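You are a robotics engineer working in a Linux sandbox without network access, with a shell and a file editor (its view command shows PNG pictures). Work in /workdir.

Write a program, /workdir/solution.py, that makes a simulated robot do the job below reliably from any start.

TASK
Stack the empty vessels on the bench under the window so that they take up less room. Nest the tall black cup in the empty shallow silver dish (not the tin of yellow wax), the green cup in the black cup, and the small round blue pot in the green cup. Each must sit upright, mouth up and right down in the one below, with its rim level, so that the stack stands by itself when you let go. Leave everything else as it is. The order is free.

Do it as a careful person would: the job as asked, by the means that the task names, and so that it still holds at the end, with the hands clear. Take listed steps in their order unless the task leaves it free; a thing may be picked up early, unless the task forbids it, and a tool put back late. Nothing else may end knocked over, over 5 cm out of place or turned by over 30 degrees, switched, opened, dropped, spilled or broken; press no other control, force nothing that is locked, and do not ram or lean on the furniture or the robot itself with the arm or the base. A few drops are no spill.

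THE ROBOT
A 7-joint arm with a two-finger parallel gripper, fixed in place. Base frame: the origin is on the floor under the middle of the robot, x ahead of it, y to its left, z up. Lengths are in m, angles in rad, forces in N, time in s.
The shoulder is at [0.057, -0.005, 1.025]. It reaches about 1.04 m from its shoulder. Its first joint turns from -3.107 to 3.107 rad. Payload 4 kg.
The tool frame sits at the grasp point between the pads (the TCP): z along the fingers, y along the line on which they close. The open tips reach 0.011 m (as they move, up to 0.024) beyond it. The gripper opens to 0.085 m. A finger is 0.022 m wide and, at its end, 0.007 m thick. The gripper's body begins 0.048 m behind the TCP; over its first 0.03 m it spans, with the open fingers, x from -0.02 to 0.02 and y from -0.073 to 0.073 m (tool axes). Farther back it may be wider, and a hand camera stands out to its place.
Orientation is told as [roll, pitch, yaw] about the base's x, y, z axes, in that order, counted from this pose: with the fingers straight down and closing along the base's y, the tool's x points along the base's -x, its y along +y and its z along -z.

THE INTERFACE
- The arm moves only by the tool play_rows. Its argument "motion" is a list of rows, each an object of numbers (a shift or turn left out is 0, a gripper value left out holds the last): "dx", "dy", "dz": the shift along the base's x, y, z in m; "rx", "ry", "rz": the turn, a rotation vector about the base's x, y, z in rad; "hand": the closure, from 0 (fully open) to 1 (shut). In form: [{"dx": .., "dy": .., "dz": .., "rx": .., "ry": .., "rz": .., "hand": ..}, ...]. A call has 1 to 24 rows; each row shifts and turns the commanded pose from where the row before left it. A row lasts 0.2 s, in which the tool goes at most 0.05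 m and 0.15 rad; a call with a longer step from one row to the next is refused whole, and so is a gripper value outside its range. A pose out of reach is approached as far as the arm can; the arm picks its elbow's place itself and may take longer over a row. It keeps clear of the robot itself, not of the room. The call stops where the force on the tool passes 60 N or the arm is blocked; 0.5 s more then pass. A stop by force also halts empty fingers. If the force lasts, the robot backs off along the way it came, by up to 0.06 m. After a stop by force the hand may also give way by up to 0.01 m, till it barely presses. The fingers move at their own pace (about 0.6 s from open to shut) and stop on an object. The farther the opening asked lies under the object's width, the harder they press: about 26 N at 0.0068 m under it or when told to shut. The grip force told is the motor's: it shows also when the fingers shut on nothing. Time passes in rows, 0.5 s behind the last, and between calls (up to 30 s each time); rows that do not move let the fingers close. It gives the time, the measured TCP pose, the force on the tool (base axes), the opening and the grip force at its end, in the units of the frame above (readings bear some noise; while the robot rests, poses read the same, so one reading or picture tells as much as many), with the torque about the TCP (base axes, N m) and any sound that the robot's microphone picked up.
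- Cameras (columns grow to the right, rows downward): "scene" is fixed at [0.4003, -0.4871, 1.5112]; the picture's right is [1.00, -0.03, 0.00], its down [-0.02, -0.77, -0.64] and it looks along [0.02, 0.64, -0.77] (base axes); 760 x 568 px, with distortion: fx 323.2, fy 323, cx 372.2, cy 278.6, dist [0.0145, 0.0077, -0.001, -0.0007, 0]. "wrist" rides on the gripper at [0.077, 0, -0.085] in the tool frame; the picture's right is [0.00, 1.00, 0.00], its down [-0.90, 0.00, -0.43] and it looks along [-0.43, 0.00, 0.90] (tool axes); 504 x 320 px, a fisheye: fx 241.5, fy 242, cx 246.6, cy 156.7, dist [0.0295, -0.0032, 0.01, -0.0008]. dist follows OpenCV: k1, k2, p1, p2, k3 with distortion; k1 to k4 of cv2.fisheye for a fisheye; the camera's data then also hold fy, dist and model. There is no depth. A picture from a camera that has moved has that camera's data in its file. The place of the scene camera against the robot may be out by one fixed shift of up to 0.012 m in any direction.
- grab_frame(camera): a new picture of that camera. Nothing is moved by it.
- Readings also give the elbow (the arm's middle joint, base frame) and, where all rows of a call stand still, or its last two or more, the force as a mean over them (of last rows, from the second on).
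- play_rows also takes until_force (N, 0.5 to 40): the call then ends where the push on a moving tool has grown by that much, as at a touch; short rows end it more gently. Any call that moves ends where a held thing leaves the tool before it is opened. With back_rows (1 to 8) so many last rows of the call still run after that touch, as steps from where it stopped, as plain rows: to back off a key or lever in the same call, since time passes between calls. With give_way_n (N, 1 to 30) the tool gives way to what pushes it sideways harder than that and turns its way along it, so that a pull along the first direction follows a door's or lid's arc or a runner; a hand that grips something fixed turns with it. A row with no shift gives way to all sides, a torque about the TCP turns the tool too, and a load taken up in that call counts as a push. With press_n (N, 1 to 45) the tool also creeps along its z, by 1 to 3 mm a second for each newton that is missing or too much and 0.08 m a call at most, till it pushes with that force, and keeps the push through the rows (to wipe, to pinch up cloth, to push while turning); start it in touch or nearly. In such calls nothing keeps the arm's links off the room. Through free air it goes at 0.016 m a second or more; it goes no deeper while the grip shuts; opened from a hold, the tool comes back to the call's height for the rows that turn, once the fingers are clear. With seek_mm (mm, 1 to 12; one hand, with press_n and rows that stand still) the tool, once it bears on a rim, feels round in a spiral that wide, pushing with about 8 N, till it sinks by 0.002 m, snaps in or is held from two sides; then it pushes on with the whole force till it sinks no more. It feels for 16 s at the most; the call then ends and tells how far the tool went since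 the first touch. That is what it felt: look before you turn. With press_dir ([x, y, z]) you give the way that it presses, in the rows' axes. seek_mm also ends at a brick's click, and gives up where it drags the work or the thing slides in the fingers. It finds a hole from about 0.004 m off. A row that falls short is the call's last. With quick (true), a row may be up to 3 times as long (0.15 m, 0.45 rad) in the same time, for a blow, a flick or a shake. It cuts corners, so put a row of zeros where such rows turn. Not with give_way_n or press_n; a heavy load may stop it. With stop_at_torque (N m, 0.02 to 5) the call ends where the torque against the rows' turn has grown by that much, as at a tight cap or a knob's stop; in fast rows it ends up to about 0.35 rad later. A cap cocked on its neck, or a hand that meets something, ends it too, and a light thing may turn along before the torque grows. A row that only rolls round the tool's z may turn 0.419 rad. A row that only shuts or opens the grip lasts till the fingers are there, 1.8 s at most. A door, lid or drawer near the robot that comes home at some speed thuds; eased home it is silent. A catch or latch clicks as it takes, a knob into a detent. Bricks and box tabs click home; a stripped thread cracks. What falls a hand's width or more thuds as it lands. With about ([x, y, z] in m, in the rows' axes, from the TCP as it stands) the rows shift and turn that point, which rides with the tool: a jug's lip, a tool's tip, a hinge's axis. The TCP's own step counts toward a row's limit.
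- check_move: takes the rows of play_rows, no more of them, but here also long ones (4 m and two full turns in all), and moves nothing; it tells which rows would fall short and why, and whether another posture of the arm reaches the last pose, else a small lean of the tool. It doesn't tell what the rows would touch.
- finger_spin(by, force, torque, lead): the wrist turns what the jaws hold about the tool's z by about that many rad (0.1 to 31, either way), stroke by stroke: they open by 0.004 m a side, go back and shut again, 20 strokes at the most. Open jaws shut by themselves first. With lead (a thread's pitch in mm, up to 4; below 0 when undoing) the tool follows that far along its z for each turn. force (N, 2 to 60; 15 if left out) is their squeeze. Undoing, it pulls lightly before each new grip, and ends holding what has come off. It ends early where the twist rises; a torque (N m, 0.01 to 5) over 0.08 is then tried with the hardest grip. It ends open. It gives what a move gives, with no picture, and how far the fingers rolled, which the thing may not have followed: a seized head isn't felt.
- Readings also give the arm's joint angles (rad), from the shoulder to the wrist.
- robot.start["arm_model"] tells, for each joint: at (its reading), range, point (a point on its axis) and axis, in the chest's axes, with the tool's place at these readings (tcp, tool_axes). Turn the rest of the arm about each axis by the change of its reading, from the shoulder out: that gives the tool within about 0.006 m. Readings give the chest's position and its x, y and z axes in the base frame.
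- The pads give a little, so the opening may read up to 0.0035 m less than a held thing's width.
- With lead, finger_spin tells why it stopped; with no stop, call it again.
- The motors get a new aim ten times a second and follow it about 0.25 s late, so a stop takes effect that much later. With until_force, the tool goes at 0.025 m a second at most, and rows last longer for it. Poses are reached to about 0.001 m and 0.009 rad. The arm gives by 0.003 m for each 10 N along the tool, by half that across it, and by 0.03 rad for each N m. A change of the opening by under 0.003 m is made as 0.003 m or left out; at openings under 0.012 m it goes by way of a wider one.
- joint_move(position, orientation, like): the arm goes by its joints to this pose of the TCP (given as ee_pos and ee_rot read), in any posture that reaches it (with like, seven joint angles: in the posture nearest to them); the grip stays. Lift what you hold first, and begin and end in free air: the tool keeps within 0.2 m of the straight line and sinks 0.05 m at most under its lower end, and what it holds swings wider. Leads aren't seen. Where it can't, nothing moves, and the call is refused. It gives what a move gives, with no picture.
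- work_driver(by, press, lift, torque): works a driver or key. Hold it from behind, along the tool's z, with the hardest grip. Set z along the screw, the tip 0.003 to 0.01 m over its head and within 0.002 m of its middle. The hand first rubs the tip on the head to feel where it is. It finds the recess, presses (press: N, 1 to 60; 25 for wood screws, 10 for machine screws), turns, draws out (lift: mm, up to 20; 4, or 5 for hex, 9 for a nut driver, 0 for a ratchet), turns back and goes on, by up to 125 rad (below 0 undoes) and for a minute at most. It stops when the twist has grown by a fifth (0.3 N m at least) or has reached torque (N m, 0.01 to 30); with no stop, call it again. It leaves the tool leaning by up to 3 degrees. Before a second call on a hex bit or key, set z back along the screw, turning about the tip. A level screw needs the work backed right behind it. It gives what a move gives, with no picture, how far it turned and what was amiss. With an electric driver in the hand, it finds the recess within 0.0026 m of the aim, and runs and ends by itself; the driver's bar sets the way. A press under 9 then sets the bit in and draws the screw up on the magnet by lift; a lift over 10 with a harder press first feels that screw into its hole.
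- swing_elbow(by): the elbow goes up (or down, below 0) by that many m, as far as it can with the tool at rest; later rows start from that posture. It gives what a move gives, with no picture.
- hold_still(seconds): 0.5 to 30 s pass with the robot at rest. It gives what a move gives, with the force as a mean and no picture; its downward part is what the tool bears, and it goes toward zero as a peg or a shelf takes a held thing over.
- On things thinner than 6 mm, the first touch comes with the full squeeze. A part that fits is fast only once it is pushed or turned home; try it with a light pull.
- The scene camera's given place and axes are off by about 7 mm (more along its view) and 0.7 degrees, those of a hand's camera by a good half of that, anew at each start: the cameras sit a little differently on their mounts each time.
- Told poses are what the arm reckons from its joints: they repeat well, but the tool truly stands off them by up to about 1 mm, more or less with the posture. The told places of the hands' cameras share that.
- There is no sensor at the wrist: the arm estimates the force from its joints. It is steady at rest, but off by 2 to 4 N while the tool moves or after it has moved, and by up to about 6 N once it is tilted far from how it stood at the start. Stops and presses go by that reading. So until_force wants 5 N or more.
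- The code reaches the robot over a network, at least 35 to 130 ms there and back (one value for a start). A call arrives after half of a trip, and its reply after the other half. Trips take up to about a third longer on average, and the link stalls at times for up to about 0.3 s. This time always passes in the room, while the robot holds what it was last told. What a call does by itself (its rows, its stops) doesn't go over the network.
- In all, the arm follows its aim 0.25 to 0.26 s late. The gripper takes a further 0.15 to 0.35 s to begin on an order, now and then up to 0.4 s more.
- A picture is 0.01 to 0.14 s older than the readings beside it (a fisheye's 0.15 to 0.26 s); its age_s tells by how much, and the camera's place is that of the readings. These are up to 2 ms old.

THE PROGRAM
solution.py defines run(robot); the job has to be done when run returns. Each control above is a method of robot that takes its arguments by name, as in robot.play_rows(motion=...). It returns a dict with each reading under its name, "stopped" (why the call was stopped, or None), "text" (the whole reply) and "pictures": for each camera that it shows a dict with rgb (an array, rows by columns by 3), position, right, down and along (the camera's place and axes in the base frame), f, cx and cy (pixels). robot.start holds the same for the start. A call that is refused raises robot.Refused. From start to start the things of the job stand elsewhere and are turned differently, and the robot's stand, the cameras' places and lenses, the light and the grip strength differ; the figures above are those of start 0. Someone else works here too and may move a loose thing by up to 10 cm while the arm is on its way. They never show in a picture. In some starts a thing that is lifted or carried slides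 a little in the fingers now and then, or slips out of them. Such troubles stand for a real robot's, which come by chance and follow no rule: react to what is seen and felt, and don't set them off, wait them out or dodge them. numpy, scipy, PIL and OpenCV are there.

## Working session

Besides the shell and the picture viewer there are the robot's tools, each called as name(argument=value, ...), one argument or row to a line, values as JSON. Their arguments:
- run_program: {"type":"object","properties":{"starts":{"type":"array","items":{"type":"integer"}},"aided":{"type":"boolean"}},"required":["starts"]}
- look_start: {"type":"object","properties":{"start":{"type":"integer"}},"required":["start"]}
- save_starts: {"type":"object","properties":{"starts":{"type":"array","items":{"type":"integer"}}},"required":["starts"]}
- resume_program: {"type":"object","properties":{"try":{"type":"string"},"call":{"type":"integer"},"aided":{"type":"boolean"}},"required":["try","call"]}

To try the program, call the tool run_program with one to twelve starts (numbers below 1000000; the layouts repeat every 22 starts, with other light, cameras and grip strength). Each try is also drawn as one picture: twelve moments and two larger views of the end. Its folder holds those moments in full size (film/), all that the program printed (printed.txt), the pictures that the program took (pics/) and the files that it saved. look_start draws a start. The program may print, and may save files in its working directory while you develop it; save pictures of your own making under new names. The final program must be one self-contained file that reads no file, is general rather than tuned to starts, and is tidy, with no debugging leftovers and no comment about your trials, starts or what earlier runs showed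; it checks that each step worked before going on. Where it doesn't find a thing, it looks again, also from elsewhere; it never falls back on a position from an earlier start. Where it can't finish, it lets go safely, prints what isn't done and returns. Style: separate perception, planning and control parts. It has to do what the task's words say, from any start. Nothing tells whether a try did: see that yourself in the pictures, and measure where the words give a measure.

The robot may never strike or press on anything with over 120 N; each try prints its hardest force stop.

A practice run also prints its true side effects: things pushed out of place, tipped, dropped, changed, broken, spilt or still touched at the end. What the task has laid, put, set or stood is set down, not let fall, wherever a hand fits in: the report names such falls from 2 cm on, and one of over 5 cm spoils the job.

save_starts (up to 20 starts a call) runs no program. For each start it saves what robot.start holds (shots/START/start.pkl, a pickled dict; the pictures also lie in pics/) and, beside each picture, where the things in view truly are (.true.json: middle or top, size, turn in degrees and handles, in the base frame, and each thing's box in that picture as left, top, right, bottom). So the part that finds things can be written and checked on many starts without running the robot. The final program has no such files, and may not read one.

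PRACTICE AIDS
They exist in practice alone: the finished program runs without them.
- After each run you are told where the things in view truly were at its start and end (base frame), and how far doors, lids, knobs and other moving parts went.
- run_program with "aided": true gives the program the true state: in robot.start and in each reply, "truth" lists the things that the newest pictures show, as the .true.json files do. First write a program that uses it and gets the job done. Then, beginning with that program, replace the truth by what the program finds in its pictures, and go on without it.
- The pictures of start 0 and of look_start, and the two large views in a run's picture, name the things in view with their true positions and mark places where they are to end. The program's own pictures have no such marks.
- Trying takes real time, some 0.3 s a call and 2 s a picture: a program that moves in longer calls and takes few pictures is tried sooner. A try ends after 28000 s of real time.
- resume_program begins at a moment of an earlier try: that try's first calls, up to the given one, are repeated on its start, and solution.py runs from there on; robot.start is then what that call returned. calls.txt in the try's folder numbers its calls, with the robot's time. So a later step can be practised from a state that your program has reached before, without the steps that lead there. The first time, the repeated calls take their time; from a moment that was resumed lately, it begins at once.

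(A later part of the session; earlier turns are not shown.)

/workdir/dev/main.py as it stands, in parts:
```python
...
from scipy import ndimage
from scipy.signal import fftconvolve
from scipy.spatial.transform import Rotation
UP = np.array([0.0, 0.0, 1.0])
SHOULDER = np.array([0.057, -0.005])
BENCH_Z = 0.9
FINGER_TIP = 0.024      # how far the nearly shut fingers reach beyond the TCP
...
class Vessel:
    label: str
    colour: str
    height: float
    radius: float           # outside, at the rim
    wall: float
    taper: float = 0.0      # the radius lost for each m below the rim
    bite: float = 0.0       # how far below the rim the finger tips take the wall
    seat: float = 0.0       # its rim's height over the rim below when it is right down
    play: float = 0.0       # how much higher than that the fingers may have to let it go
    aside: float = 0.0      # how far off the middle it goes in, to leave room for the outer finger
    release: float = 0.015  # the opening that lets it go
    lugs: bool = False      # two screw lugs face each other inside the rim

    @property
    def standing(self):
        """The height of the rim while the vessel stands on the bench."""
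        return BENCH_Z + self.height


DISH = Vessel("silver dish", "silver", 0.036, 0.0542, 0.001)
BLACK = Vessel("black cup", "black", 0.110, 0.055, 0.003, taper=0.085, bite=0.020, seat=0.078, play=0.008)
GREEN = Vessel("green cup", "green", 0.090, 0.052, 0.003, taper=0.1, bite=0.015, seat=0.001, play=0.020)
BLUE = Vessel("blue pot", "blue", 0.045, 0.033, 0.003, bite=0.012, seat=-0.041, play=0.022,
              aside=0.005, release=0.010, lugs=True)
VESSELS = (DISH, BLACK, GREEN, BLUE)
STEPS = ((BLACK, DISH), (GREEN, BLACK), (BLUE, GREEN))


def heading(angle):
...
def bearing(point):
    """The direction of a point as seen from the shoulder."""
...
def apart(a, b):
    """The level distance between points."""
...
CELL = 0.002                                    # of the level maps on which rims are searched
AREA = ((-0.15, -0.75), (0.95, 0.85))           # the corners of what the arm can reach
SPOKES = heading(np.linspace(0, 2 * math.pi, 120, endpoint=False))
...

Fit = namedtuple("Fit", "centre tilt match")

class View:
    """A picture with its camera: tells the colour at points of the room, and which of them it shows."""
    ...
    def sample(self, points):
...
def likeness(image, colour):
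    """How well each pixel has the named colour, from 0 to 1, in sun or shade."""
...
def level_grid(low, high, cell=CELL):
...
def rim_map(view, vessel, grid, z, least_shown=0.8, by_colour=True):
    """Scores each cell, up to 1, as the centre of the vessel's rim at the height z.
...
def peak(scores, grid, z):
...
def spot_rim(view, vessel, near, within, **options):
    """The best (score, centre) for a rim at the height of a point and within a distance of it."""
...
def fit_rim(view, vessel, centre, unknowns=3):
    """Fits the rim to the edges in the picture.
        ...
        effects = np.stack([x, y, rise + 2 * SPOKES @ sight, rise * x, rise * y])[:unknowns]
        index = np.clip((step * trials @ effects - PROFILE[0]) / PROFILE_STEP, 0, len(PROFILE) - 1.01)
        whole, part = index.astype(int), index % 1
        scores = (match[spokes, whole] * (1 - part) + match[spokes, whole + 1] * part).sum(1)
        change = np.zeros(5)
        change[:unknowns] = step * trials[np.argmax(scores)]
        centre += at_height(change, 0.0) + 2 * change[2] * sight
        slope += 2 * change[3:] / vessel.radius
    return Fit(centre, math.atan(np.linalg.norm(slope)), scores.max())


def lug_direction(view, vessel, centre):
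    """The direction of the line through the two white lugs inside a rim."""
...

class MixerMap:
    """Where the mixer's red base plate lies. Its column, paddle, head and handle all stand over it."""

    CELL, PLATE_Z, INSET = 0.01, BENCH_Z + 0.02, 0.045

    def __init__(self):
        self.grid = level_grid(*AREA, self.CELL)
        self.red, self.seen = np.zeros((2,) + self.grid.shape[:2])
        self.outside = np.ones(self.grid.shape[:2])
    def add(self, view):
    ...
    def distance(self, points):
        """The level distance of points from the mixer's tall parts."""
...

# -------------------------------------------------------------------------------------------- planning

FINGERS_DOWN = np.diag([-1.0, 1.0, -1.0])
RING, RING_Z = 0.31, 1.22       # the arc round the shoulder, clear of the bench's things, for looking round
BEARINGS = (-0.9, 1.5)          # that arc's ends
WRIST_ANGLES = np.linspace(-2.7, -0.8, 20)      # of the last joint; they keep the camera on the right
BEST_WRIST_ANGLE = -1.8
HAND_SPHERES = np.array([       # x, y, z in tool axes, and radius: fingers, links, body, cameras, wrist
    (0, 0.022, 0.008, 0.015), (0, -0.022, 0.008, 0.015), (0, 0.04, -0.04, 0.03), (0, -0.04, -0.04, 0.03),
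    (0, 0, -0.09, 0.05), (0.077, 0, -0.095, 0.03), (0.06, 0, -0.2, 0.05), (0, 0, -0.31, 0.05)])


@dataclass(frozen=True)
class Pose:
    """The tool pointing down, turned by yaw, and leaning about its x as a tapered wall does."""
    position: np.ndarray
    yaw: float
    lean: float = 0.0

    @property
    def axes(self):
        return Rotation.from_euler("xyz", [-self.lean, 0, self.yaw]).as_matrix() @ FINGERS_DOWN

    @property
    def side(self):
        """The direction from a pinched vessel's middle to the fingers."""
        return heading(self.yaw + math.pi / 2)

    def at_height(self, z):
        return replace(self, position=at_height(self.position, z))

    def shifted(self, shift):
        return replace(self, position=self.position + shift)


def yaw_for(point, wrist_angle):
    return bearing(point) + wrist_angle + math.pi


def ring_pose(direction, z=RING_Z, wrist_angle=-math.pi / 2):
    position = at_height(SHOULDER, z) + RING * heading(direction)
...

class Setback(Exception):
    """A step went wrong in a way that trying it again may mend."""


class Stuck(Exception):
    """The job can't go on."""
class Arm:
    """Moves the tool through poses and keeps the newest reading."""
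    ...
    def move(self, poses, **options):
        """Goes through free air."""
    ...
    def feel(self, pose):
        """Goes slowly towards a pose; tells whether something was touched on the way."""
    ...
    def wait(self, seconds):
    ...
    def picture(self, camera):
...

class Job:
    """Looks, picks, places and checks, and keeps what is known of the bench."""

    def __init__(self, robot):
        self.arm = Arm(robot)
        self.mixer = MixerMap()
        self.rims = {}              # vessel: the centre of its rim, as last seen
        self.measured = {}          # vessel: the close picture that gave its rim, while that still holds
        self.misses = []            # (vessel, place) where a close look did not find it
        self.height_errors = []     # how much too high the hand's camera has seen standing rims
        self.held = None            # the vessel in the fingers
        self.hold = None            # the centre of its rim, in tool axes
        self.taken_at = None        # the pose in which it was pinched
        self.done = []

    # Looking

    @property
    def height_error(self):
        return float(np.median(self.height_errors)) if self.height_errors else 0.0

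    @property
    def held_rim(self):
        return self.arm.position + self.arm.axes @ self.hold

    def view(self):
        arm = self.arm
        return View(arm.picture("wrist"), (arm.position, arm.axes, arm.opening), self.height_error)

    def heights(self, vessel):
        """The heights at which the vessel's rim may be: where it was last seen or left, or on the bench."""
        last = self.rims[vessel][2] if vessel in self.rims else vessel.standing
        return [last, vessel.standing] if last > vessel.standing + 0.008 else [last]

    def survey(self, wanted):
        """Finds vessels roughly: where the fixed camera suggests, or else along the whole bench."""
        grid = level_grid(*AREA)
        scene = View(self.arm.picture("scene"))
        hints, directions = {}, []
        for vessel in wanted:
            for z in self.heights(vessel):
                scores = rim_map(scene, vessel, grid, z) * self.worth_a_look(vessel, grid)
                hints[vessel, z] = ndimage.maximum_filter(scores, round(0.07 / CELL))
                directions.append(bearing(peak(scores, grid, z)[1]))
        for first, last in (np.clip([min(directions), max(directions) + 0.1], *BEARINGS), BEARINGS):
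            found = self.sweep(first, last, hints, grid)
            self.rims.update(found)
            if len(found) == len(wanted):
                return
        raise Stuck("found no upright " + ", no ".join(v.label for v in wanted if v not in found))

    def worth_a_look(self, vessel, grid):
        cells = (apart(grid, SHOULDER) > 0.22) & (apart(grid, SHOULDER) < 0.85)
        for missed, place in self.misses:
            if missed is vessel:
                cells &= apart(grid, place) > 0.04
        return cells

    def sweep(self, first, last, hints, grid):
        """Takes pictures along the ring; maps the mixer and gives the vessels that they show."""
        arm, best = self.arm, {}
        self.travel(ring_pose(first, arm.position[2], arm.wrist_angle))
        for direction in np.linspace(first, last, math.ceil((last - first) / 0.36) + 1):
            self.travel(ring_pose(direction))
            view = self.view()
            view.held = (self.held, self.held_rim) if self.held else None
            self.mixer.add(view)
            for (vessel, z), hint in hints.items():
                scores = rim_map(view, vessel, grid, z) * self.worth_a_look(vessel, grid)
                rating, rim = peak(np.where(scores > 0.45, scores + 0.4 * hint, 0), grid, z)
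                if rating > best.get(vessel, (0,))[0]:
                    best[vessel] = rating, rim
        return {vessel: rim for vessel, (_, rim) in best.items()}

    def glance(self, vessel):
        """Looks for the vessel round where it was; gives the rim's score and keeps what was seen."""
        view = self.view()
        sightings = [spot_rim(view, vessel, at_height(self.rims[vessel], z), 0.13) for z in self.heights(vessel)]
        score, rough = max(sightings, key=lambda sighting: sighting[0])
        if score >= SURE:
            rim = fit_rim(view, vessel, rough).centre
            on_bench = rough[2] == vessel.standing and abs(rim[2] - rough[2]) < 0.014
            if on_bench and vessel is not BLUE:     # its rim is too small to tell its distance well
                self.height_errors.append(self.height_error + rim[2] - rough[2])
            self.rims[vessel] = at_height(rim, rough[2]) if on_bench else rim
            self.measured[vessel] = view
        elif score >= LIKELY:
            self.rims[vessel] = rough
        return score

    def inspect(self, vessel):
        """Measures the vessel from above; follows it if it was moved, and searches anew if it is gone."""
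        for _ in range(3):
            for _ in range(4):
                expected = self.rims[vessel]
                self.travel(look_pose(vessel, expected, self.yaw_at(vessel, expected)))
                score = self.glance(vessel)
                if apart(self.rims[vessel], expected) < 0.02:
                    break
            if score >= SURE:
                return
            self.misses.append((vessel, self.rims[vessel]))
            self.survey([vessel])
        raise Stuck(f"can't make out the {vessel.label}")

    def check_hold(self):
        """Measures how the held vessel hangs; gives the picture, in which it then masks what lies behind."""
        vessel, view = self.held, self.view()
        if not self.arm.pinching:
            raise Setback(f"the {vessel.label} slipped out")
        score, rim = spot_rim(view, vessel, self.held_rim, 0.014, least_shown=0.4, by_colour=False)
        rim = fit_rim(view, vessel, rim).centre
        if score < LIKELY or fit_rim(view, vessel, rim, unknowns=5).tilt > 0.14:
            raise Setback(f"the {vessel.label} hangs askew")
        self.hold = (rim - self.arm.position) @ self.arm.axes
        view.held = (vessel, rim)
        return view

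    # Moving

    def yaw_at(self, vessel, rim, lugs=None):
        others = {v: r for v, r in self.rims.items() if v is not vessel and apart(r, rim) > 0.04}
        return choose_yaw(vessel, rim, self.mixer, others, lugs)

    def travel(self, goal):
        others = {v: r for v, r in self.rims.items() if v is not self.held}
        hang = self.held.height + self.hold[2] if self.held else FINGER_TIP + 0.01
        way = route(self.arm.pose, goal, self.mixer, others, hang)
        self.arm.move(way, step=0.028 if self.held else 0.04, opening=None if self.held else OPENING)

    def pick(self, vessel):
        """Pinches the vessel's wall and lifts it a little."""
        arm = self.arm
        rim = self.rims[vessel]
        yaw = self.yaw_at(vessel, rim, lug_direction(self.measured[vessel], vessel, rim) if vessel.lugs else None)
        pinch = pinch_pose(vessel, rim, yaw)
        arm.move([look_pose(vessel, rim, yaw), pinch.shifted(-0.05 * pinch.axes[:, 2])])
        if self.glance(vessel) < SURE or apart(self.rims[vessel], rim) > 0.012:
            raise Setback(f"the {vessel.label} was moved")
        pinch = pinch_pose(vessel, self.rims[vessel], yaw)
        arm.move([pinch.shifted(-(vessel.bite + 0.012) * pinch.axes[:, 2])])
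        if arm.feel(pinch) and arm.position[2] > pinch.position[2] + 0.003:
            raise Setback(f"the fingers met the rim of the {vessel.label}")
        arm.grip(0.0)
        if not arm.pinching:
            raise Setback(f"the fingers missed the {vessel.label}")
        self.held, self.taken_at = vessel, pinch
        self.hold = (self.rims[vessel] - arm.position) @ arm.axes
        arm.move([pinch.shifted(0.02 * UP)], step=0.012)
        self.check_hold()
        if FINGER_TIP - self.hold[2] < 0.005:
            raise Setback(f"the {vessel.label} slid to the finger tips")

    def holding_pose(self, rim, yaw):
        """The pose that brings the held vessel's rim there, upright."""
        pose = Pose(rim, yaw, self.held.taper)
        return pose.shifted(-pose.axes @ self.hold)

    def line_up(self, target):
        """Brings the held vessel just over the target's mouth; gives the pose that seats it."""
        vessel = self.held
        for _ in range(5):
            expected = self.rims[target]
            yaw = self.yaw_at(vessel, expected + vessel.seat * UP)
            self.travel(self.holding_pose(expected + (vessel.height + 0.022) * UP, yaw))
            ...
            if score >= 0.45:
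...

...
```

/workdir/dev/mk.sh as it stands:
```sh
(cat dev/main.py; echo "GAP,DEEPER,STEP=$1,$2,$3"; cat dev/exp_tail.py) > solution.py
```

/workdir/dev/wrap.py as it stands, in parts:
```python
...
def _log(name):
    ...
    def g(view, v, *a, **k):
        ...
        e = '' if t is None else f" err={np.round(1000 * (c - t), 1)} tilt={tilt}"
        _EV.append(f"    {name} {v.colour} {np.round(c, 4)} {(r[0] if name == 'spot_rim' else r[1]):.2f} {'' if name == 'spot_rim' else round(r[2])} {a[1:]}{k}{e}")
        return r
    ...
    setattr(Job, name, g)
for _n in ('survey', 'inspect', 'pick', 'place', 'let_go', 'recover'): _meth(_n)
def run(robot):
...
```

```bash
cd /workdir && cp dev/main.py dev/main_v1.py && python3 - <<'E'
s=open('dev/main.py').read()
head=s[:s.index("# -------------------------------------------------------------------------------------------- planning")]
arm=s[s.index("class Setback"):s.index("class Job")]

head=head.replace('''    lugs: bool = False      # two screw lugs face each other inside the rim
''','''    lugs: bool = False      # two screw lugs face each other inside the rim
    twist: float = 0.0      # the turn that frees it where it hangs up in the one below, neither being quite round
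''').replace('''seat=0.001, play=0.020)''','''seat=0.001, play=0.020,
               twist=0.2)''').replace('''VESSELS = (DISH, BLACK, GREEN, BLUE)
STEPS = ((BLACK, DISH), (GREEN, BLACK), (BLUE, GREEN))
''','''VESSELS = (DISH, BLACK, GREEN, BLUE)    # from the bottom of the stack to its top
''').replace("SHOULDER = np.array([0.057, -0.005])","SHOULDER = np.array([0.057, -0.005, 1.025])")
head=head.replace('''Fit = namedtuple("Fit", "centre tilt match")''','''Fit = namedtuple("Fit", "centre tilt")
Lying = namedtuple("Lying", "score middle direction")   # the direction is from the foot to the mouth''').replace(''', math.atan(np.linalg.norm(slope)), scores.max())''',''', math.atan(np.linalg.norm(slope)))''')
head=head.replace('''class MixerMap:''','''def outline_on_side(vessel, middle, direction, eye):
    """Points round both ends of a vessel that lies on its side, cast from the eye onto the level of its middle."""
    along, across = heading(direction), heading(direction + math.pi / 2)
    axis, normal = along + vessel.taper * UP, UP - vessel.taper * along
    circle = SPOKES[::5, :1] * across + SPOKES[::5, 1:2] * normal
    rays = middle - eye + np.vstack([vessel.height / 2 * axis + vessel.radius * circle,
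                                     -vessel.height / 2 * axis + vessel.foot_radius * circle])
    return (eye + rays * (middle[2] - eye[2]) / rays[:, 2:])[:, :2]


def spot_lying(view, vessel, grid):
    """The patch of the vessel's colour that best has its outline as it lies on its side, scored up to 1."""
    z = BENCH_Z + (vessel.radius + vessel.foot_radius) / 2
    image, shown = view.sample(at_height(grid, z))
    labels, count = ndimage.label(ndimage.binary_opening((likeness(image, vessel.colour) > 0.4) & shown, iterations=3))
    best = Lying(0.0, None, None)
    for label in range(1, count + 1):
        cells = grid[labels == label].astype(np.float32)
        if not 0.6 < len(cells) * CELL ** 2 / (2 * vessel.radius * vessel.height) < 2.5:
            continue
        patch = cv2.convexHull(cells)

        def misfit(place):
            points = outline_on_side(vessel, at_height(place, z), 10 * place[2], view.origin)
            outline = cv2.convexHull(points.astype(np.float32))
            shared = cv2.intersectConvexConvex(1000 * patch, 1000 * outline)[0] / 1e6
            return 1 - shared / (cv2.contourArea(patch) + cv2.contourArea(outline) - shared)

        for direction in np.arange(0, 2 * math.pi, math.pi / 4):
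            guess = np.append(cells.mean(0), direction / 10)
            simplex = guess + np.vstack([np.zeros(3), np.diag([0.005, 0.005, 0.02])])
            fit = minimize(misfit, guess, method="Nelder-Mead", options={"initial_simplex": simplex, "xatol": 3e-4})
            if 1 - fit.fun > best.score:
                best = Lying(1 - fit.fun, at_height(fit.x, z), 10 * fit.x[2])
    return best


class MixerMap:''').replace("from scipy.signal import","from scipy.optimize import minimize\nfrom scipy.signal import")
head=head.replace('''        return BENCH_Z + self.height

''','''        return BENCH_Z + self.height

    @property
    def foot_radius(self):
        return self.radius - self.taper * self.height

''',1)

planning='''# -------------------------------------------------------------------------------------------- planning

FINGERS_DOWN = np.diag([-1.0, 1.0, -1.0])
RING, RING_Z = 0.31, 1.22       # the arc round the shoulder, clear of the bench's things, for looking round
BEARINGS = (-0.9, 1.5)          # that arc's ends
CLUTTER_Z = BENCH_Z + 0.02      # the top of the flat things that lie about
WRIST_REACH = 0.72              # from the shoulder to the last of the hand's spheres
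WRIST_ANGLES = np.linspace(-2.8, -0.5, 24)      # of the last joint; they keep the camera away from the mixer
SAFE_SIDE = -1.2                # a vessel that slips falls towards the fingers: this way, from straight out,
                                # lies the free bench rather than its edge or the stack
HAND_SPHERES = np.array([       # x, y, z in tool axes, and radius: fingers, links, body, cameras, wrist
    (0, 0.022, 0.008, 0.015), (0, -0.022, 0.008, 0.015), (0, 0.04, -0.04, 0.03), (0, -0.04, -0.04, 0.03),
    (0, 0, -0.09, 0.05), (0.077, 0, -0.095, 0.03), (0.06, 0, -0.2, 0.05), (0, 0, -0.305, 0.05)])


@dataclass(frozen=True)
class Pose:
    """The tool pointing down, turned by yaw, and leaning about its x as a tapered wall does."""
    position: np.ndarray
    yaw: float
    lean: float = 0.0

    @property
    def axes(self):
        return Rotation.from_euler("xyz", [-self.lean, 0, self.yaw]).as_matrix() @ FINGERS_DOWN

    def at_height(self, z):
        return replace(self, position=at_height(self.position, z))

    def shifted(self, shift):
        return replace(self, position=self.position + shift)

    def turned(self, angle, about):
        """Turned about the upright line through a point."""
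        lever = Rotation.from_rotvec(angle * UP).apply(self.position - about)
        return replace(self, position=about + lever, yaw=self.yaw + angle)


@dataclass(frozen=True)
class Grip:
    """The tool's yaw, and which of the two walls on the fingers' line they take: +1 or -1 along the tool's y."""
    yaw: float
    wall: int

    @property
    def side(self):
        """The direction from the vessel's middle to the fingers."""
        return self.wall * heading(self.yaw + math.pi / 2)


def yaw_for(point, wrist_angle):
    return bearing(point) + wrist_angle + math.pi


def ring_pose(direction, z=RING_Z, wrist_angle=-math.pi / 2):
    position = at_height(SHOULDER, z) + RING * heading(direction)
    return Pose(position, yaw_for(position, wrist_angle))


def pinch_pose(vessel, rim, grip):
    """The pose with one finger on either side of the wall of a vessel whose rim's centre is given."""
    pose = Pose(rim, grip.yaw, grip.wall * vessel.taper)
    radius = vessel.radius - vessel.wall - vessel.taper * vessel.bite
    return pose.shifted(radius * grip.side - vessel.bite * UP - FINGER_TIP * pose.axes[:, 2])


def look_pose(vessel, rim, grip):
    """A pose over the pinch from which the hand's camera shows the whole rim."""
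    return pinch_pose(vessel, rim, grip).at_height(max(rim[2] + 0.11, BENCH_Z + 0.18))


def crowding(pose, mixer, others):
    """Grows as the hand and forearm come too near to the mixer, to the other vessels or to full stretch."""
    centres = pose.position + HAND_SPHERES[:, :3] @ pose.axes.T
    stretch = max(np.linalg.norm(centres[-1] - SHOULDER) - WRIST_REACH, 0)
    forearm = centres[-1] - np.outer([0.08, 0.16], heading(bearing(centres[-1])))
    centres, radii = np.vstack([centres, forearm]), np.append(HAND_SPHERES[:, 3], [0.05, 0.05])
    lacking = [0.05 + radii - mixer.distance(centres)]
    for vessel, rim in others.items():
        gap = np.hypot(np.maximum(apart(centres, rim) - vessel.radius, 0), np.maximum(centres[:, 2] - rim[2], 0))
        lacking.append(0.02 + radii - gap)
    return float(np.sum((np.maximum(lacking, 0) / 0.01) ** 2) + (stretch / 0.003) ** 2)


def best_grip(vessel, rim, wall, mixer, others, lugs=None):
    """The (cost, grip) with most room for the hand there, the fingers off the lugs and on the safe side."""
    others = {v: r for v, r in others.items() if apart(r, rim) > 0.04}
    options = []
    for wrist_angle in WRIST_ANGLES:
        grip = Grip(yaw_for(rim, wrist_angle), wall)
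        cost = (crowding(pinch_pose(vessel, rim, grip), mixer, others)
                + crowding(look_pose(vessel, rim + 0.01 * UP, grip), mixer, {})
                + 2 - 2 * grip.side @ heading(bearing(rim) + SAFE_SIDE))
        if lugs is not None and abs(grip.side @ heading(lugs)) > math.cos(0.85):
            cost += 100
        options.append((cost, grip))
    return min(options, key=lambda option: option[0])


def swing(start, goal, tuck):
    """Poses along a swing round the shoulder, drawn in by tuck on the way."""
    ends = [(apart(p.position, SHOULDER), bearing(p.position), p.position[2], p.yaw, p.lean) for p in (start, goal)]
    poses = []
    for share in np.linspace(0, 1, 30):
        reach, direction, z, yaw, lean = np.array(ends).T @ [1 - share, share]
        reach = max(reach - tuck * math.sin(math.pi * share) ** 0.6, min(reach, RING - 0.02))
        poses.append(Pose(at_height(SHOULDER, z) + reach * heading(direction), yaw, lean))
    return poses


def clear_height(pose, others, load):
    """The lowest height of the TCP at which the hand and its load pass over what is below or near them."""
    parts = [(sphere[:3], sphere[3], sphere[3]) for sphere in HAND_SPHERES]
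    if load:
        vessel, hold = load
        parts.append((hold, vessel.radius, vessel.height))
    heights = []
    for place, radius, hang in parts:
        offset = pose.axes @ place
        tops = [rim[2] for v, rim in others.items() if apart(pose.position + offset, rim) < radius + v.radius + 0.04]
        heights.append(max([CLUTTER_Z, *tops]) + 0.02 + hang - offset[2])
    return max(heights)


def route(start, goal, mixer, others, load=None):
    """The shortest way round the mixer, no higher than it has to be, so that nothing can fall far.

    The load is the held vessel with the centre of its rim in tool axes.
    """
    def lengths(poses):
        positions = np.array([p.position for p in poses])
        return np.append(0, np.cumsum(apart(positions[1:], positions[:-1])))

    def cost(poses):
        return np.mean([crowding(p, mixer, {}) for p in poses]) + 5 * lengths(poses)[-1]

    way = min((swing(start, goal, tuck) for tuck in np.arange(0, 0.2, 0.015)), key=cost)
    lowest = min(start.position[2], goal.position[2])
    needs = np.array([max(clear_height(p, others, load), lowest) for p in way])
    needs[[0, -1]] = np.maximum(needs[[0, -1]], [start.position[2], goal.position[2]])
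    along = lengths(way)
    heights = (needs - 2.5 * np.abs(along[:, None] - along)).max(1)
    return [p.at_height(z) for p, z in zip(way, heights)] + [goal]


def over_foot(vessel, lying):
    """The pose in which the parted finger tips straddle a lying vessel beside its foot, and its lowest edge."""
    along = heading(lying.direction)
    pivot = at_height(lying.middle - (vessel.height / 2 - vessel.taper * vessel.foot_radius) * along, BENCH_Z)
    wrist_angle = (lying.direction - bearing(pivot) + 3.0) % math.pi - 3.0
    return Pose(pivot + (2 * vessel.foot_radius + 0.02) * UP, yaw_for(pivot, wrist_angle)), pivot


def tipping_arc(pose, pivot, along):
    """Poses that roll a lying vessel over the lowest edge of its foot till it stands, then draw away from it."""
    corner = 0.011 * along - 0.023 * UP     # where the finger tips bear on the vessel, from the TCP
    lever, axis = pose.position + corner - pivot, np.cross(along, UP)
    arc = [pivot + (1 - 0.04 * angle) * Rotation.from_rotvec(angle * axis).apply(lever) - corner
           for angle in np.linspace(0.1, 0.9, 9)]
    return [replace(pose, position=p) for p in (*arc, arc[-1] - 0.05 * along)]


# --------------------------------------------------------------------------------------------- control

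OPENING = 0.03          # wide enough to straddle a wall, narrow enough to enter the pot
SURE, LIKELY = 0.6, 0.33        # rim scores
LYING = 0.8                     # outline score
ROUNDS = 20


'''
job='''class Job:
    """Looks, picks, places and checks, and keeps what is known of the bench."""

    def __init__(self, robot):
        self.arm = Arm(robot)
        self.mixer = MixerMap()
        self.stack = [DISH]         # what is nested so far, from the bottom
        self.rims = {}              # vessel: the centre of its rim, as last seen
        self.measured = {}          # vessel: the close picture that gave its rim, while that still holds
        self.misses = []            # (vessel, place) where a close look did not find it
        self.height_errors = []     # how much too high the hand's camera has seen standing rims
        self.held = None            # the vessel in the fingers
        self.hold = None            # the centre of its rim, in tool axes
        self.taken_at = None        # the pose in which it was pinched
        self.wall = None            # which wall was pinched

    # Looking

    @property
    def height_error(self):
        return float(np.median(self.height_errors)) if self.height_errors else 0.0

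    @property
    def held_rim(self):
        return self.arm.position + self.arm.axes @ self.hold

    def view(self):
        arm = self.arm
        return View(arm.picture("wrist"), (arm.position, arm.axes, arm.opening), self.height_error)

    def heights(self, vessel):
        """The heights at which the vessel's rim may be: where it was last seen or left, or on the bench."""
        last = self.rims[vessel][2] if vessel in self.rims else vessel.standing
        return [last, vessel.standing] if last > vessel.standing + 0.008 else [last]

    def survey(self, wanted):
        """Finds vessels roughly: where the fixed camera suggests, or else along the whole bench."""
        grid = level_grid(*AREA)
        scene = View(self.arm.picture("scene"))
        hints, directions = {}, []
        for vessel in wanted:
            for z in self.heights(vessel):
                scores = rim_map(scene, vessel, grid, z) * self.worth_a_look(vessel, grid)
                hints[vessel, z] = ndimage.maximum_filter(scores, round(0.07 / CELL))
                directions.append(bearing(peak(scores, grid, z)[1]))
        for first, last in (np.clip([min(directions), max(directions) + 0.1], *BEARINGS), BEARINGS):
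            views = self.sweep(first, last)
            found = self.rims_in(views, hints, grid)
            self.rims.update(found)
            missing = [vessel for vessel in wanted if vessel not in found]
            if not missing:
                return
        for vessel in missing:
            self.stand_up(vessel, max((spot_lying(view, vessel, grid) for view in views), key=lambda l: l.score))

    def sweep(self, first, last):
        """Takes pictures along the ring between two bearings, and maps the mixer from them."""
        arm, views = self.arm, []
        self.travel(ring_pose(first, arm.position[2], arm.wrist_angle))
        for direction in np.linspace(first, last, math.ceil((last - first) / 0.36) + 1):
            self.travel(ring_pose(direction))
            views.append(self.view())
            self.mixer.add(views[-1])
        return views

    def rims_in(self, views, hints, grid):
        """The best rim that the pictures show for each vessel; the fixed camera's hints weigh in."""
        best = {}
        for view, ((vessel, z), hint) in itertools.product(views, hints.items()):
            scores = rim_map(view, vessel, grid, z) * self.worth_a_look(vessel, grid)
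            rating, rim = peak(np.where(scores > 0.45, scores + 0.4 * hint, 0), grid, z)
            if rating > best.get(vessel, (0,))[0]:
                best[vessel] = rating, rim
        return {vessel: rim for vessel, (_, rim) in best.items()}

    def worth_a_look(self, vessel, grid):
        cells = (apart(grid, SHOULDER) > 0.22) & (apart(grid, SHOULDER) < 0.85)
        for missed, place in self.misses:
            if missed is vessel:
                cells &= apart(grid, place) > 0.04
        return cells

    def glance(self, vessel):
        """Looks for the vessel round where it was; gives the rim's score and keeps what was seen."""
        view = self.view()
        sightings = [spot_rim(view, vessel, at_height(self.rims[vessel], z), 0.13) for z in self.heights(vessel)]
        score, rough = max(sightings, key=lambda sighting: sighting[0])
        if score >= SURE:
            rim = fit_rim(view, vessel, rough, unknowns=2 if vessel is DISH else 3).centre
            if rough[2] == vessel.standing and rim[2] < vessel.standing + 0.012:
                if vessel in (BLACK, GREEN):    # their rims tell their distance best
                    self.height_errors.append(self.height_error + rim[2] - vessel.standing)
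                rim[2] = vessel.standing
            self.rims[vessel], self.measured[vessel] = rim, view
        elif score >= LIKELY:
            self.rims[vessel] = rough
        return score

    def inspect(self, vessel):
        """Measures the vessel from above; follows it if it was moved, and searches anew if it is gone."""
        for _ in range(4):
            for _ in range(4):
                expected = self.rims[vessel]
                self.travel(look_pose(vessel, expected, self.choose_grip(vessel)))
                score = self.glance(vessel)
                if apart(self.rims[vessel], expected) < 0.02:
                    break
            if score >= SURE:
                return
            self.misses.append((vessel, self.rims[vessel]))
            self.survey([vessel])
        raise Stuck(f"can't make out the {vessel.label}")

    def check_hold(self):
        """Measures how the held vessel hangs; gives the picture, in which it then masks what lies behind."""
        vessel, view = self.held, self.view()
        if not self.arm.pinching:
            raise Setback(f"the {vessel.label} slipped out")
        score, rim = spot_rim(view, vessel, self.held_rim, 0.014, least_shown=0.4, by_colour=False)
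        rim = fit_rim(view, vessel, rim).centre
        if score < LIKELY or fit_rim(view, vessel, rim, unknowns=5).tilt > 0.18:
            raise Setback(f"the {vessel.label} hangs askew")
        self.hold = (rim - self.arm.position) @ self.arm.axes
        view.held = (vessel, rim)
        return view

    def sits_in(self, vessel, target):
        """Whether the vessel, as just measured, stands level and right down in the target."""
        view, rim = self.measured[vessel], self.rims[vessel]
        proud = rim[2] - self.rims[target][2] - vessel.seat
        if apart(rim, self.rims[target]) > 0.01 + vessel.aside or not -0.012 < proud < vessel.play:
            return False
        if target is DISH:      # its floor is too thin to tell by height, so its rim must show round the foot
            view.held = (vessel, rim)
            score, _ = spot_rim(view, DISH, at_height(rim, DISH.standing), 0.01, least_shown=0.25, by_colour=False)
            view.held = None
            if score < LIKELY:
                return False
        return vessel is GREEN or fit_rim(view, vessel, rim, unknowns=5).tilt < 0.15    # GREEN has no room to tilt

    # Moving

    def others(self, vessel):
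        return {v: rim for v, rim in self.rims.items() if v is not vessel}

    def choose_grip(self, vessel, lugs=None):
        """The best grip where the vessel stands, on a wall that also suits the stack if it has yet to go there."""
        def option(wall):
            cost, grip = best_grip(vessel, self.rims[vessel], wall, self.mixer, self.others(vessel), lugs)
            if vessel not in self.stack:
                cost += self.grip_over_stack(vessel, wall)[0]
            return cost, grip
        return min(option(1), option(-1), key=lambda entry: entry[0])[1]

    def grip_over_stack(self, vessel, wall):
        return best_grip(vessel, self.rims[self.stack[-1]] + vessel.seat * UP, wall, self.mixer, self.others(vessel))

    def travel(self, goal):
        load = (self.held, self.hold) if self.held else None
        way = route(self.arm.pose, goal, self.mixer, self.others(self.held), load)
        self.arm.move(way, step=0.028 if load else 0.04, opening=None if load else OPENING)

    def pick(self, vessel):
        """Pinches the vessel's wall and lifts it a little."""
        arm, rim = self.arm, self.rims[vessel]
        grip = self.choose_grip(vessel, lug_direction(self.measured[vessel], vessel, rim) if vessel.lugs else None)
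        pinch = pinch_pose(vessel, rim, grip)
        arm.move([look_pose(vessel, rim, grip), pinch.shifted(-0.05 * pinch.axes[:, 2])])
        if self.glance(vessel) < SURE or apart(self.rims[vessel], rim) > 0.012:
            raise Setback(f"the {vessel.label} was moved")
        pinch = pinch_pose(vessel, self.rims[vessel], grip)
        arm.move([pinch.shifted(-(vessel.bite + 0.012) * pinch.axes[:, 2])])
        if arm.feel(pinch) and arm.position[2] > pinch.position[2] + 0.003:
            raise Setback(f"the fingers met the rim of the {vessel.label}")
        arm.grip(0.0)
        if not arm.pinching:
            raise Setback(f"the fingers missed the {vessel.label}")
        self.held, self.taken_at, self.wall = vessel, pinch, grip.wall
        self.hold = (self.rims[vessel] - arm.position) @ arm.axes
        arm.move([pinch.shifted(0.02 * UP)], step=0.012)
        self.check_hold()
        if FINGER_TIP - self.hold[2] < 0.005:
            raise Setback(f"the {vessel.label} slid to the finger tips")

    def holding_pose(self, rim, grip):
        """The pose that brings the held vessel's rim there, upright."""
        pose = Pose(rim, grip.yaw, grip.wall * self.held.taper)
        return pose.shifted(-pose.axes @ self.hold)

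    def line_up(self, target):
        """Brings the held vessel just over the target's mouth; gives the pose that seats it."""
        vessel, expected = self.held, self.rims[target]
        _, grip = self.grip_over_stack(vessel, self.wall)
        self.travel(self.holding_pose(expected + (vessel.height + 0.022) * UP, grip))
        view = self.check_hold()
        score, rim = spot_rim(view, target, expected, 0.012, least_shown=0.3, by_colour=False)
        if score < SURE:
            raise Setback(f"the {target.label} is not where it was")
        rim = fit_rim(view, target, rim, unknowns=2).centre
        self.rims[target] = (rim + expected) / 2 if apart(rim, expected) < 0.005 else rim
        return self.holding_pose(self.rims[target] + vessel.seat * UP - vessel.aside * grip.side, grip)

    def place(self, target):
        """Lowers the held vessel into the target until it bears, and lets go."""
        arm, vessel = self.arm, self.held
        for _ in range(3):
            seated = self.line_up(target)
            above = seated.at_height(arm.position[2])
            arm.move([above])
            touched = arm.feel(seated.shifted(-0.008 * UP))
            if not arm.pinching:
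                raise Setback(f"the {vessel.label} slipped out")
            if touched and arm.position[2] - seated.position[2] < vessel.play:
                break
            arm.move([above], step=0.015)
        else:
            raise Setback(f"the {vessel.label} does not go into the {target.label}")
        if vessel.twist:
            self.settle(self.rims[target])
        self.let_go(self.rims[target] + vessel.seat * UP)

    def settle(self, rim):
        """Twists the vessel down until the fingers, just over the rim below, no longer find its wall."""
        arm, vessel, pose = self.arm, self.held, self.arm.pose.shifted(0.004 * UP)
        for _ in range(3):
            arm.grip(vessel.release)
            arm.move([pose])
            arm.grip(0.0)
            if not arm.pinching:
                return
            pose = pose.turned(vessel.twist, rim)
            arm.move([arm.pose.shifted(0.003 * UP), pose.shifted(0.003 * UP)], step=0.003)

    def let_go(self, rim):
        """Opens the fingers a little and draws them out upwards; the vessel's rim is then expected there."""
        arm, vessel = self.arm, self.held
        arm.grip(vessel.release)
        self.held, self.rims[vessel] = None, rim
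        arm.move([arm.pose.at_height(max(arm.position[2] + 0.03, rim[2] + 0.09))], step=0.02)

    def stand_up(self, vessel, lying):
        """Rights a vessel that lies on its side, by bearing on it beside its foot and rolling it over that."""
        arm = self.arm
        for _ in range(2):
            if lying.score < LYING:
                raise Stuck(f"can't find the {vessel.label}, standing or lying")
            self.rims[vessel] = at_height(lying.middle, BENCH_Z + 2 * vessel.radius)
            self.travel(overhead_pose(lying.middle))
            lying = spot_lying(self.view(), vessel, level_grid(lying.middle - 0.15, lying.middle + 0.15))
        pose, pivot = over_foot(vessel, lying)
        arc = tipping_arc(pose, pivot, heading(lying.direction))
        self.travel(pose.shifted(0.04 * UP))
        arm.move([pose.shifted(0.015 * UP)])
        if not arm.feel(pose.shifted(-0.01 * UP)):
            raise Setback(f"the fingers missed the lying {vessel.label}")
        arm.move(tipping_arc(arm.pose, pivot, heading(lying.direction)), step=0.006)
        self.rims[vessel] = at_height(pivot - vessel.foot_radius * heading(lying.direction), vessel.standing)
        self.misses.clear()
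        arm.move([arm.pose.at_height(vessel.standing + 0.09)], step=0.02)

    def recover(self):
        """Ends with an empty hand above the bench; a vessel that is still held is set down where it stood."""
        arm, vessel = self.arm, self.held
        if vessel is None:
            arm.grip(OPENING)
            arm.move([arm.pose.at_height(max(arm.position[2], BENCH_Z + 0.18))], step=0.02)
            return
        if arm.pinching:
            if apart(arm.position, self.taken_at.position) > 0.01:
                self.travel(self.taken_at.shifted(0.02 * UP))
            arm.feel(self.taken_at.shifted(-0.005 * UP))
        self.let_go(self.resting_place(vessel))
        self.measured.clear()
        arm.wait(1.0)

    def resting_place(self, vessel):
        """Where the rim comes to rest if the vessel leaves the fingers here: in the stack or on the bench."""
        rim, top = self.held_rim, self.rims[self.stack[-1]]
        return top + vessel.seat * UP if apart(rim, top) < 0.03 else at_height(rim, vessel.standing)

    # The job

    def check_stack(self):
        """Measures the top of the stack, which may have been moved as a whole or knocked apart."""
        *lower, top = self.stack
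        self.inspect(top)
        before = dict(self.rims)
        self.rims.update({v: at_height(self.rims[top], self.rims[v][2]) for v in lower})
        if lower and not self.sits_in(top, lower[-1]):
            self.stack, self.rims, self.measured = lower, before, {}

    def advance(self):
        """Takes the next step: counts the next vessel as nested if it is seen to be, and else puts it in."""
        target, vessel = self.stack[-1], VESSELS[len(self.stack)]
        if target not in self.measured:
            return self.check_stack()
        self.inspect(vessel)
        rim, below = self.rims[vessel], self.rims[target]
        if self.sits_in(vessel, target):
            self.stack.append(vessel)
        elif apart(rim, below) < 0.03 and rim[2] < below[2] + vessel.bite:
            raise Stuck(f"the {vessel.label} sits askew where the fingers can't take it again")
        else:
            self.pick(vessel)
            self.place(target)

    def do(self):
        for _ in range(ROUNDS):
            try:
                if len(self.rims) < len(VESSELS):
                    self.survey(VESSELS)
                self.advance()
            except Setback as setback:
                print(f"Trying again: {setback}.")
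                self.recover()
            if len(self.stack) == len(VESSELS):
                return
        raise Stuck("too many setbacks")

    def withdraw(self):
        self.recover()
        self.travel(ring_pose(bearing(self.arm.position), self.arm.position[2], self.arm.wrist_angle))


def run(robot):
    job = Job(robot)
    try:
        job.do()
    except (Stuck, Setback, robot.Refused) as trouble:
        print(f"Stopping: {trouble}.")
    try:
        job.withdraw()
    except (Setback, robot.Refused) as trouble:
        print(f"The hand could not withdraw: {trouble}.")
    for target, vessel in zip(VESSELS, VESSELS[1:]):
        print(f"{'Done' if vessel in job.stack else 'Not done'}: the {vessel.label} in the {target.label}.")
'''
planning=planning.replace('''def over_foot(''','''def overhead_pose(point):
    """A pose from which the hand's camera looks down on a point, past the fingers."""
    yaw = yaw_for(point, -math.pi / 2)
    return Pose(at_height(point, BENCH_Z + 0.2) + 0.06 * heading(yaw), yaw)


def over_foot(''')
open('dev/main.py','w').write(head+planning+arm+job)
w=open('dev/wrap.py').read().replace("{'' if name == 'spot_rim' else round(r[2])} ","").replace("'let_go', 'recover')","'let_go', 'recover', 'settle', 'stand_up')")
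open('dev/wrap.py','w').write(w)
E
grep -n "SHOULDER" dev/main.py | head -30; cat dev/main.py dev/wrap.py > solution.py; python3 -c "import solution"
```

```text
20:SHOULDER = np.array([0.057, -0.005, 1.025])
66:    return math.atan2(point[1] - SHOULDER[1], point[0] - SHOULDER[0])
390:    position = at_height(SHOULDER, z) + RING * heading(direction)
409:    stretch = max(np.linalg.norm(centres[-1] - SHOULDER) - WRIST_REACH, 0)
436:    ends = [(apart(p.position, SHOULDER), bearing(p.position), p.position[2], p.yaw, p.lean) for p in (start, goal)]
441:        poses.append(Pose(at_height(SHOULDER, z) + reach * heading(direction), yaw, lean))
672:        cells = (apart(grid, SHOULDER) > 0.22) & (apart(grid, SHOULDER) < 0.85)
```

run_program(
  starts=[45,47,48,50,52,2],
  aided=true,
)

```text
start 45: the program ran to its end; ended at 141 s after 108 calls; force stops 0; side effects: none; picture: runs/016_start45/film.png
truly, at the start (base frame, m): mixing cup middle [0.31, 0.424, 0.955], turned -114.0 degrees; hard oil dish middle [0.247, 0.279, 0.918], turned -46.0 degrees; plaster cup middle [0.433, 0.127, 0.945], turned -121.0 degrees; back box middle [0.585, -0.018, 0.923], turned -47.0 degrees; mixer paddle middle [0.198, 0.622, 1.172], turned to 0.0 degrees (shut 0.0, open 360.0); filler mixer head middle [0.219, 0.643, 1.394], slid to 0.0 (shut 0.0, open 0.17); oil brush middle [0.516, 0.318, 0.908], turned -41.0 degrees; filler mixer speed dial middle [0.317, 0.631, 0.98], turned to 0.0 degrees (shut 0.0, open 150.0)
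truly, at the end (base frame, m): mixing cup middle [0.249, 0.278, 0.959], turned -114.0 degrees; hard oil dish middle [0.248, 0.279, 0.918], turned -46.0 degrees; plaster cup middle [0.249, 0.278, 0.969], turned -62.0 degrees; back box middle [0.248, 0.277, 0.951], turned -66.0 degrees; oil brush middle [0.516, 0.318, 0.908], turned -41.0 degrees; filler mixer speed dial middle [0.317, 0.631, 0.98], turned to 0.0 degrees (shut 0.0, open 150.0)
truly, parts that move: mixer paddle turns from 0 (shut) to 360 (open) degrees: 0 at the start, 0 to 0 on the way, 0 at the end; filler mixer head slides from 0 (shut) to 170 (open) mm: 0 at the start, 0 to 0 on the way, 0 at the end; filler mixer speed dial turns from 0 (shut) to 150 (open) degrees: 0 at the start, 0 to 0 on the way, 0 at the end; glass cleaner spray trigger turns from 0 (shut) to 20 (open) degrees: -0 at the start, -0 to -0 on the way, -0 at the end
Trying again: the fingers missed the black cup.
Trying again: stopped in row 10: the held thing left the tool; the commanded pose is now the measured one.
Done: the black cup in the silver dish.
Done: the green cup in the black cup.
Done: the blue pot in the green cup.
t 140.9 pics 30

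start 47: the program ran to its end; ended at 111 s after 75 calls; force stops 0; side effects: none; picture: runs/016_start47/film.png
truly, at the start (base frame, m): mixing cup middle [0.421, 0.371, 0.955], turned 135.0 degrees; hard oil dish middle [0.384, 0.112, 0.918], turned 8.0 degrees; plaster cup middle [0.432, -0.053, 0.945], turned -73.0 degrees; back box middle [0.379, -0.276, 0.923], turned -153.0 degrees; mixer paddle middle [0.63, 0.3, 1.172], turned to 0.0 degrees (shut 0.0, open 360.0); filler mixer head middle [0.659, 0.3, 1.394], slid to 0.0 (shut 0.0, open 0.17)
truly, at the end (base frame, m): mixing cup middle [0.383, 0.11, 0.959], turned -20.0 degrees; hard oil dish middle [0.383, 0.112, 0.918], turned 8.0 degrees; plaster cup middle [0.383, 0.111, 0.969], turned -46.0 degrees; back box middle [0.38, 0.109, 0.951], turned -113.0 degrees; mixer paddle middle [0.63, 0.3, 1.172], turned to 0.0 degrees (shut 0.0, open 360.0); oil brush middle [0.64, -0.14, 0.908], turned -86.0 degrees; filler mixer speed dial middle [0.72, 0.222, 0.98], turned to 0.0 degrees (shut 0.0, open 150.0)
truly, parts that move: mixer paddle turns from 0 (shut) to 360 (open) degrees: 0 at the start, 0 to 0 on the way, 0 at the end; filler mixer head slides from 0 (shut) to 170 (open) mm: 0 at the start, 0 to 0 on the way, 0 at the end; filler mixer speed dial turns from 0 (shut) to 150 (open) degrees: 0 at the start, 0 to 0 on the way, 0 at the end; paint shaker timer dial turns from 0 (shut) to 120 (open) degrees: 0 at the start, 0 to 0 on the way, 0 at the end; paint shaker stop button slides from 0 (shut) to 3 (open) mm: -0 at the start, -0 to -0 on the way, -0 at the end; paint shaker start button slides from 0 (shut) to 3 (open) mm: -0 at the start, -0 to -0 on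 the way, -0 at the end
Done: the black cup in the silver dish.
Done: the green cup in the black cup.
Done: the blue pot in the green cup.
t 110.6 pics 23

start 48: the program ran to its end; ended at 142 s after 106 calls; force stops 0; side effects: none; picture: runs/016_start48/film.png
truly, at the start (base frame, m): mixing cup middle [0.061, 0.641, 0.955], turned 131.0 degrees; hard oil dish middle [0.354, 0.329, 0.918], turned 165.0 degrees; plaster cup middle [0.503, 0.243, 0.945], turned -47.0 degrees; back box middle [0.576, 0.071, 0.923], turned 60.0 degrees; mixer paddle middle [0.339, 0.622, 1.172], turned to 0.0 degrees (shut 0.0, open 360.0); filler mixer head middle [0.36, 0.643, 1.394], slid to 0.0 (shut 0.0, open 0.17)
truly, at the end (base frame, m): mixing cup middle [0.355, 0.327, 0.959], turned 146.0 degrees; hard oil dish middle [0.355, 0.329, 0.918], turned 165.0 degrees; plaster cup middle [0.355, 0.327, 0.969], turned -34.0 degrees; back box middle [0.353, 0.327, 0.951], turned 91.0 degrees; mixer paddle middle [0.339, 0.622, 1.172], turned to 0.0 degrees (shut 0.0, open 360.0); oil brush middle [0.658, 0.318, 0.908], turned -41.0 degrees
truly, parts that move: mixer paddle turns from 0 (shut) to 360 (open) degrees: 0 at the start, 0 to 0 on the way, 0 at the end; filler mixer head slides from 0 (shut) to 170 (open) mm: 0 at the start, 0 to 0 on the way, 0 at the end; filler mixer speed dial turns from 0 (shut) to 150 (open) degrees: 0 at the start, 0 to 0 on the way, 0 at the end; paint shaker timer dial turns from 0 (shut) to 120 (open) degrees: 0 at the start, 0 to 0 on the way, 0 at the end; paint shaker door turns from 0 (shut) to 110 (open) degrees: 0 at the start, 0 to 0 on the way, 0 at the end; paint shaker stop button slides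 from 0 (shut) to 3 (open) mm: -0 at the start, -0 to -0 on the way, -0 at the end; paint shaker start button slides from 0 (shut) to 3 (open) mm: -0 at the start, -0 to -0 on the way, -0 at the end; glass cleaner spray trigger turns from 0 (shut) to 20 (open) degrees: -0 at the start, -0 to -0 on the way, -0 at the end
Trying again: stopped in row 11: the held thing left the tool; the commanded pose is now the measured one.
Trying again: stopped in row 5: the held thing left the tool; the commanded pose is now the measured one.
Done: the black cup in the silver dish.
Done: the green cup in the black cup.
Done: the blue pot in the green cup.
t 141.9 pics 32

start 50: the program ran to its end; ended at 92 s after 70 calls; force stops 0; side effects: none; picture: runs/016_start50/film.png
truly, at the start (base frame, m): mixing cup middle [0.295, 0.394, 0.955], turned -36.0 degrees; hard oil dish middle [0.439, 0.467, 0.918], turned 98.0 degrees; plaster cup middle [0.407, 0.277, 0.945], turned -135.0 degrees; back box middle [0.63, 0.097, 0.923], turned 129.0 degrees; mixer paddle middle [0.269, 0.622, 1.172], turned to 0.0 degrees (shut 0.0, open 360.0); filler mixer head middle [0.289, 0.643, 1.394], slid to 0.0 (shut 0.0, open 0.17); filler mixer speed dial middle [0.387, 0.631, 0.98], turned to 0.0 degrees (shut 0.0, open 150.0)
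truly, at the end (base frame, m): mixing cup middle [0.44, 0.469, 0.959], turned -54.0 degrees; hard oil dish middle [0.44, 0.468, 0.918], turned 98.0 degrees; plaster cup middle [0.44, 0.469, 0.969], turned -131.0 degrees; back box middle [0.445, 0.47, 0.951], turned 176.0 degrees; oil brush middle [0.587, 0.318, 0.908], turned -41.0 degrees; mixer paddle middle [0.269, 0.622, 1.172], turned to 0.0 degrees (shut 0.0, open 360.0); filler mixer speed dial middle [0.387, 0.631, 0.98], turned to 0.0 degrees (shut 0.0, open 150.0)
truly, parts that move: mixer paddle turns from 0 (shut) to 360 (open) degrees: 0 at the start, 0 to 0 on the way, 0 at the end; filler mixer head slides from 0 (shut) to 170 (open) mm: 0 at the start, 0 to 0 on the way, 0 at the end; filler mixer speed dial turns from 0 (shut) to 150 (open) degrees: 0 at the start, 0 to 0 on the way, 0 at the end
Stopping: the blue pot sits askew where the fingers can't take it again.
Done: the black cup in the silver dish.
Done: the green cup in the black cup.
Not done: the blue pot in the green cup.
t 91.9 pics 21

start 52: the program ran to its end; ended at 112 s after 76 calls; force stops 0; side effects: none; picture: runs/016_start52/film.png
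truly, at the start (base frame, m): mixing cup middle [0.403, 0.197, 0.955], turned 100.0 degrees; hard oil dish middle [0.565, 0.023, 0.918], turned 96.0 degrees; plaster cup middle [0.483, -0.12, 0.945], turned -7.0 degrees; back box middle [0.474, -0.308, 0.923], turned -129.0 degrees; mixer paddle middle [0.63, 0.25, 1.172], turned to 0.0 degrees (shut 0.0, open 360.0); filler mixer head middle [0.659, 0.25, 1.394], slid to 0.0 (shut 0.0, open 0.17); filler mixer speed dial middle [0.72, 0.172, 0.98], turned to 0.0 degrees (shut 0.0, open 150.0)
truly, at the end (base frame, m): mixing cup middle [0.566, 0.022, 0.959], turned 81.0 degrees; hard oil dish middle [0.564, 0.024, 0.918], turned 96.0 degrees; plaster cup middle [0.566, 0.023, 0.969], turned 30.0 degrees; back box middle [0.565, 0.024, 0.951], turned -110.0 degrees; mixer paddle middle [0.63, 0.25, 1.172], turned to 0.0 degrees (shut 0.0, open 360.0); oil brush middle [0.64, -0.19, 0.908], turned -86.0 degrees; filler mixer speed dial middle [0.72, 0.172, 0.98], turned to 0.0 degrees (shut 0.0, open 150.0)
truly, parts that move: mixer paddle turns from 0 (shut) to 360 (open) degrees: 0 at the start, 0 to 0 on the way, 0 at the end; filler mixer head slides from 0 (shut) to 170 (open) mm: 0 at the start, 0 to 0 on the way, 0 at the end; filler mixer speed dial turns from 0 (shut) to 150 (open) degrees: 0 at the start, 0 to 0 on the way, 0 at the end; glass cleaner spray trigger turns from 0 (shut) to 20 (open) degrees: -0 at the start, -0 to -0 on the way, -0 at the end
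Done: the black cup in the silver dish.
Done: the green cup in the black cup.
Done: the blue pot in the green cup.
t 111.7 pics 22

start 2: the program ran to its end; ended at 169 s after 121 calls; force stops 0; side effects: none; picture: runs/016_start2/film.png
truly, at the start (base frame, m): mixing cup middle [0.359, 0.295, 0.955], turned 42.0 degrees; hard oil dish middle [0.467, 0.404, 0.918], turned -31.0 degrees; plaster cup middle [0.67, 0.116, 0.945], turned 40.0 degrees; back box middle [0.689, -0.028, 0.923], turned 105.0 degrees
truly, at the end (base frame, m): mixing cup middle [0.469, 0.402, 0.959], turned 42.0 degrees; hard oil dish middle [0.468, 0.404, 0.918], turned -30.0 degrees; plaster cup middle [0.469, 0.402, 0.969], turned 67.0 degrees; back box middle [0.468, 0.401, 0.951], turned 87.0 degrees; oil brush middle [0.658, 0.318, 0.908], turned -41.0 degrees; mixer paddle middle [0.339, 0.622, 1.172], turned to 0.0 degrees (shut 0.0, open 360.0)
truly, parts that move: mixer paddle turns from 0 (shut) to 360 (open) degrees: 0 at the start, 0 to 0 on the way, 0 at the end; filler mixer speed dial turns from 0 (shut) to 150 (open) degrees: 0 at the start, 0 to 0 on the way, 0 at the end; glass cleaner spray trigger turns from 0 (shut) to 20 (open) degrees: -0 at the start, -0 to -0 on the way, -0 at the end
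Trying again: stopped in row 4: the held thing left the tool; the commanded pose is now the measured one.
Trying again: stopped in row 8: the held thing left the tool; the commanded pose is now the measured one.
Trying again: stopped in row 11: the held thing left the tool; the commanded pose is now the measured one.
Done: the black cup in the silver dish.
Done: the green cup in the black cup.
Done: the blue pot in the green cup.
t 169.1 pics 36
```

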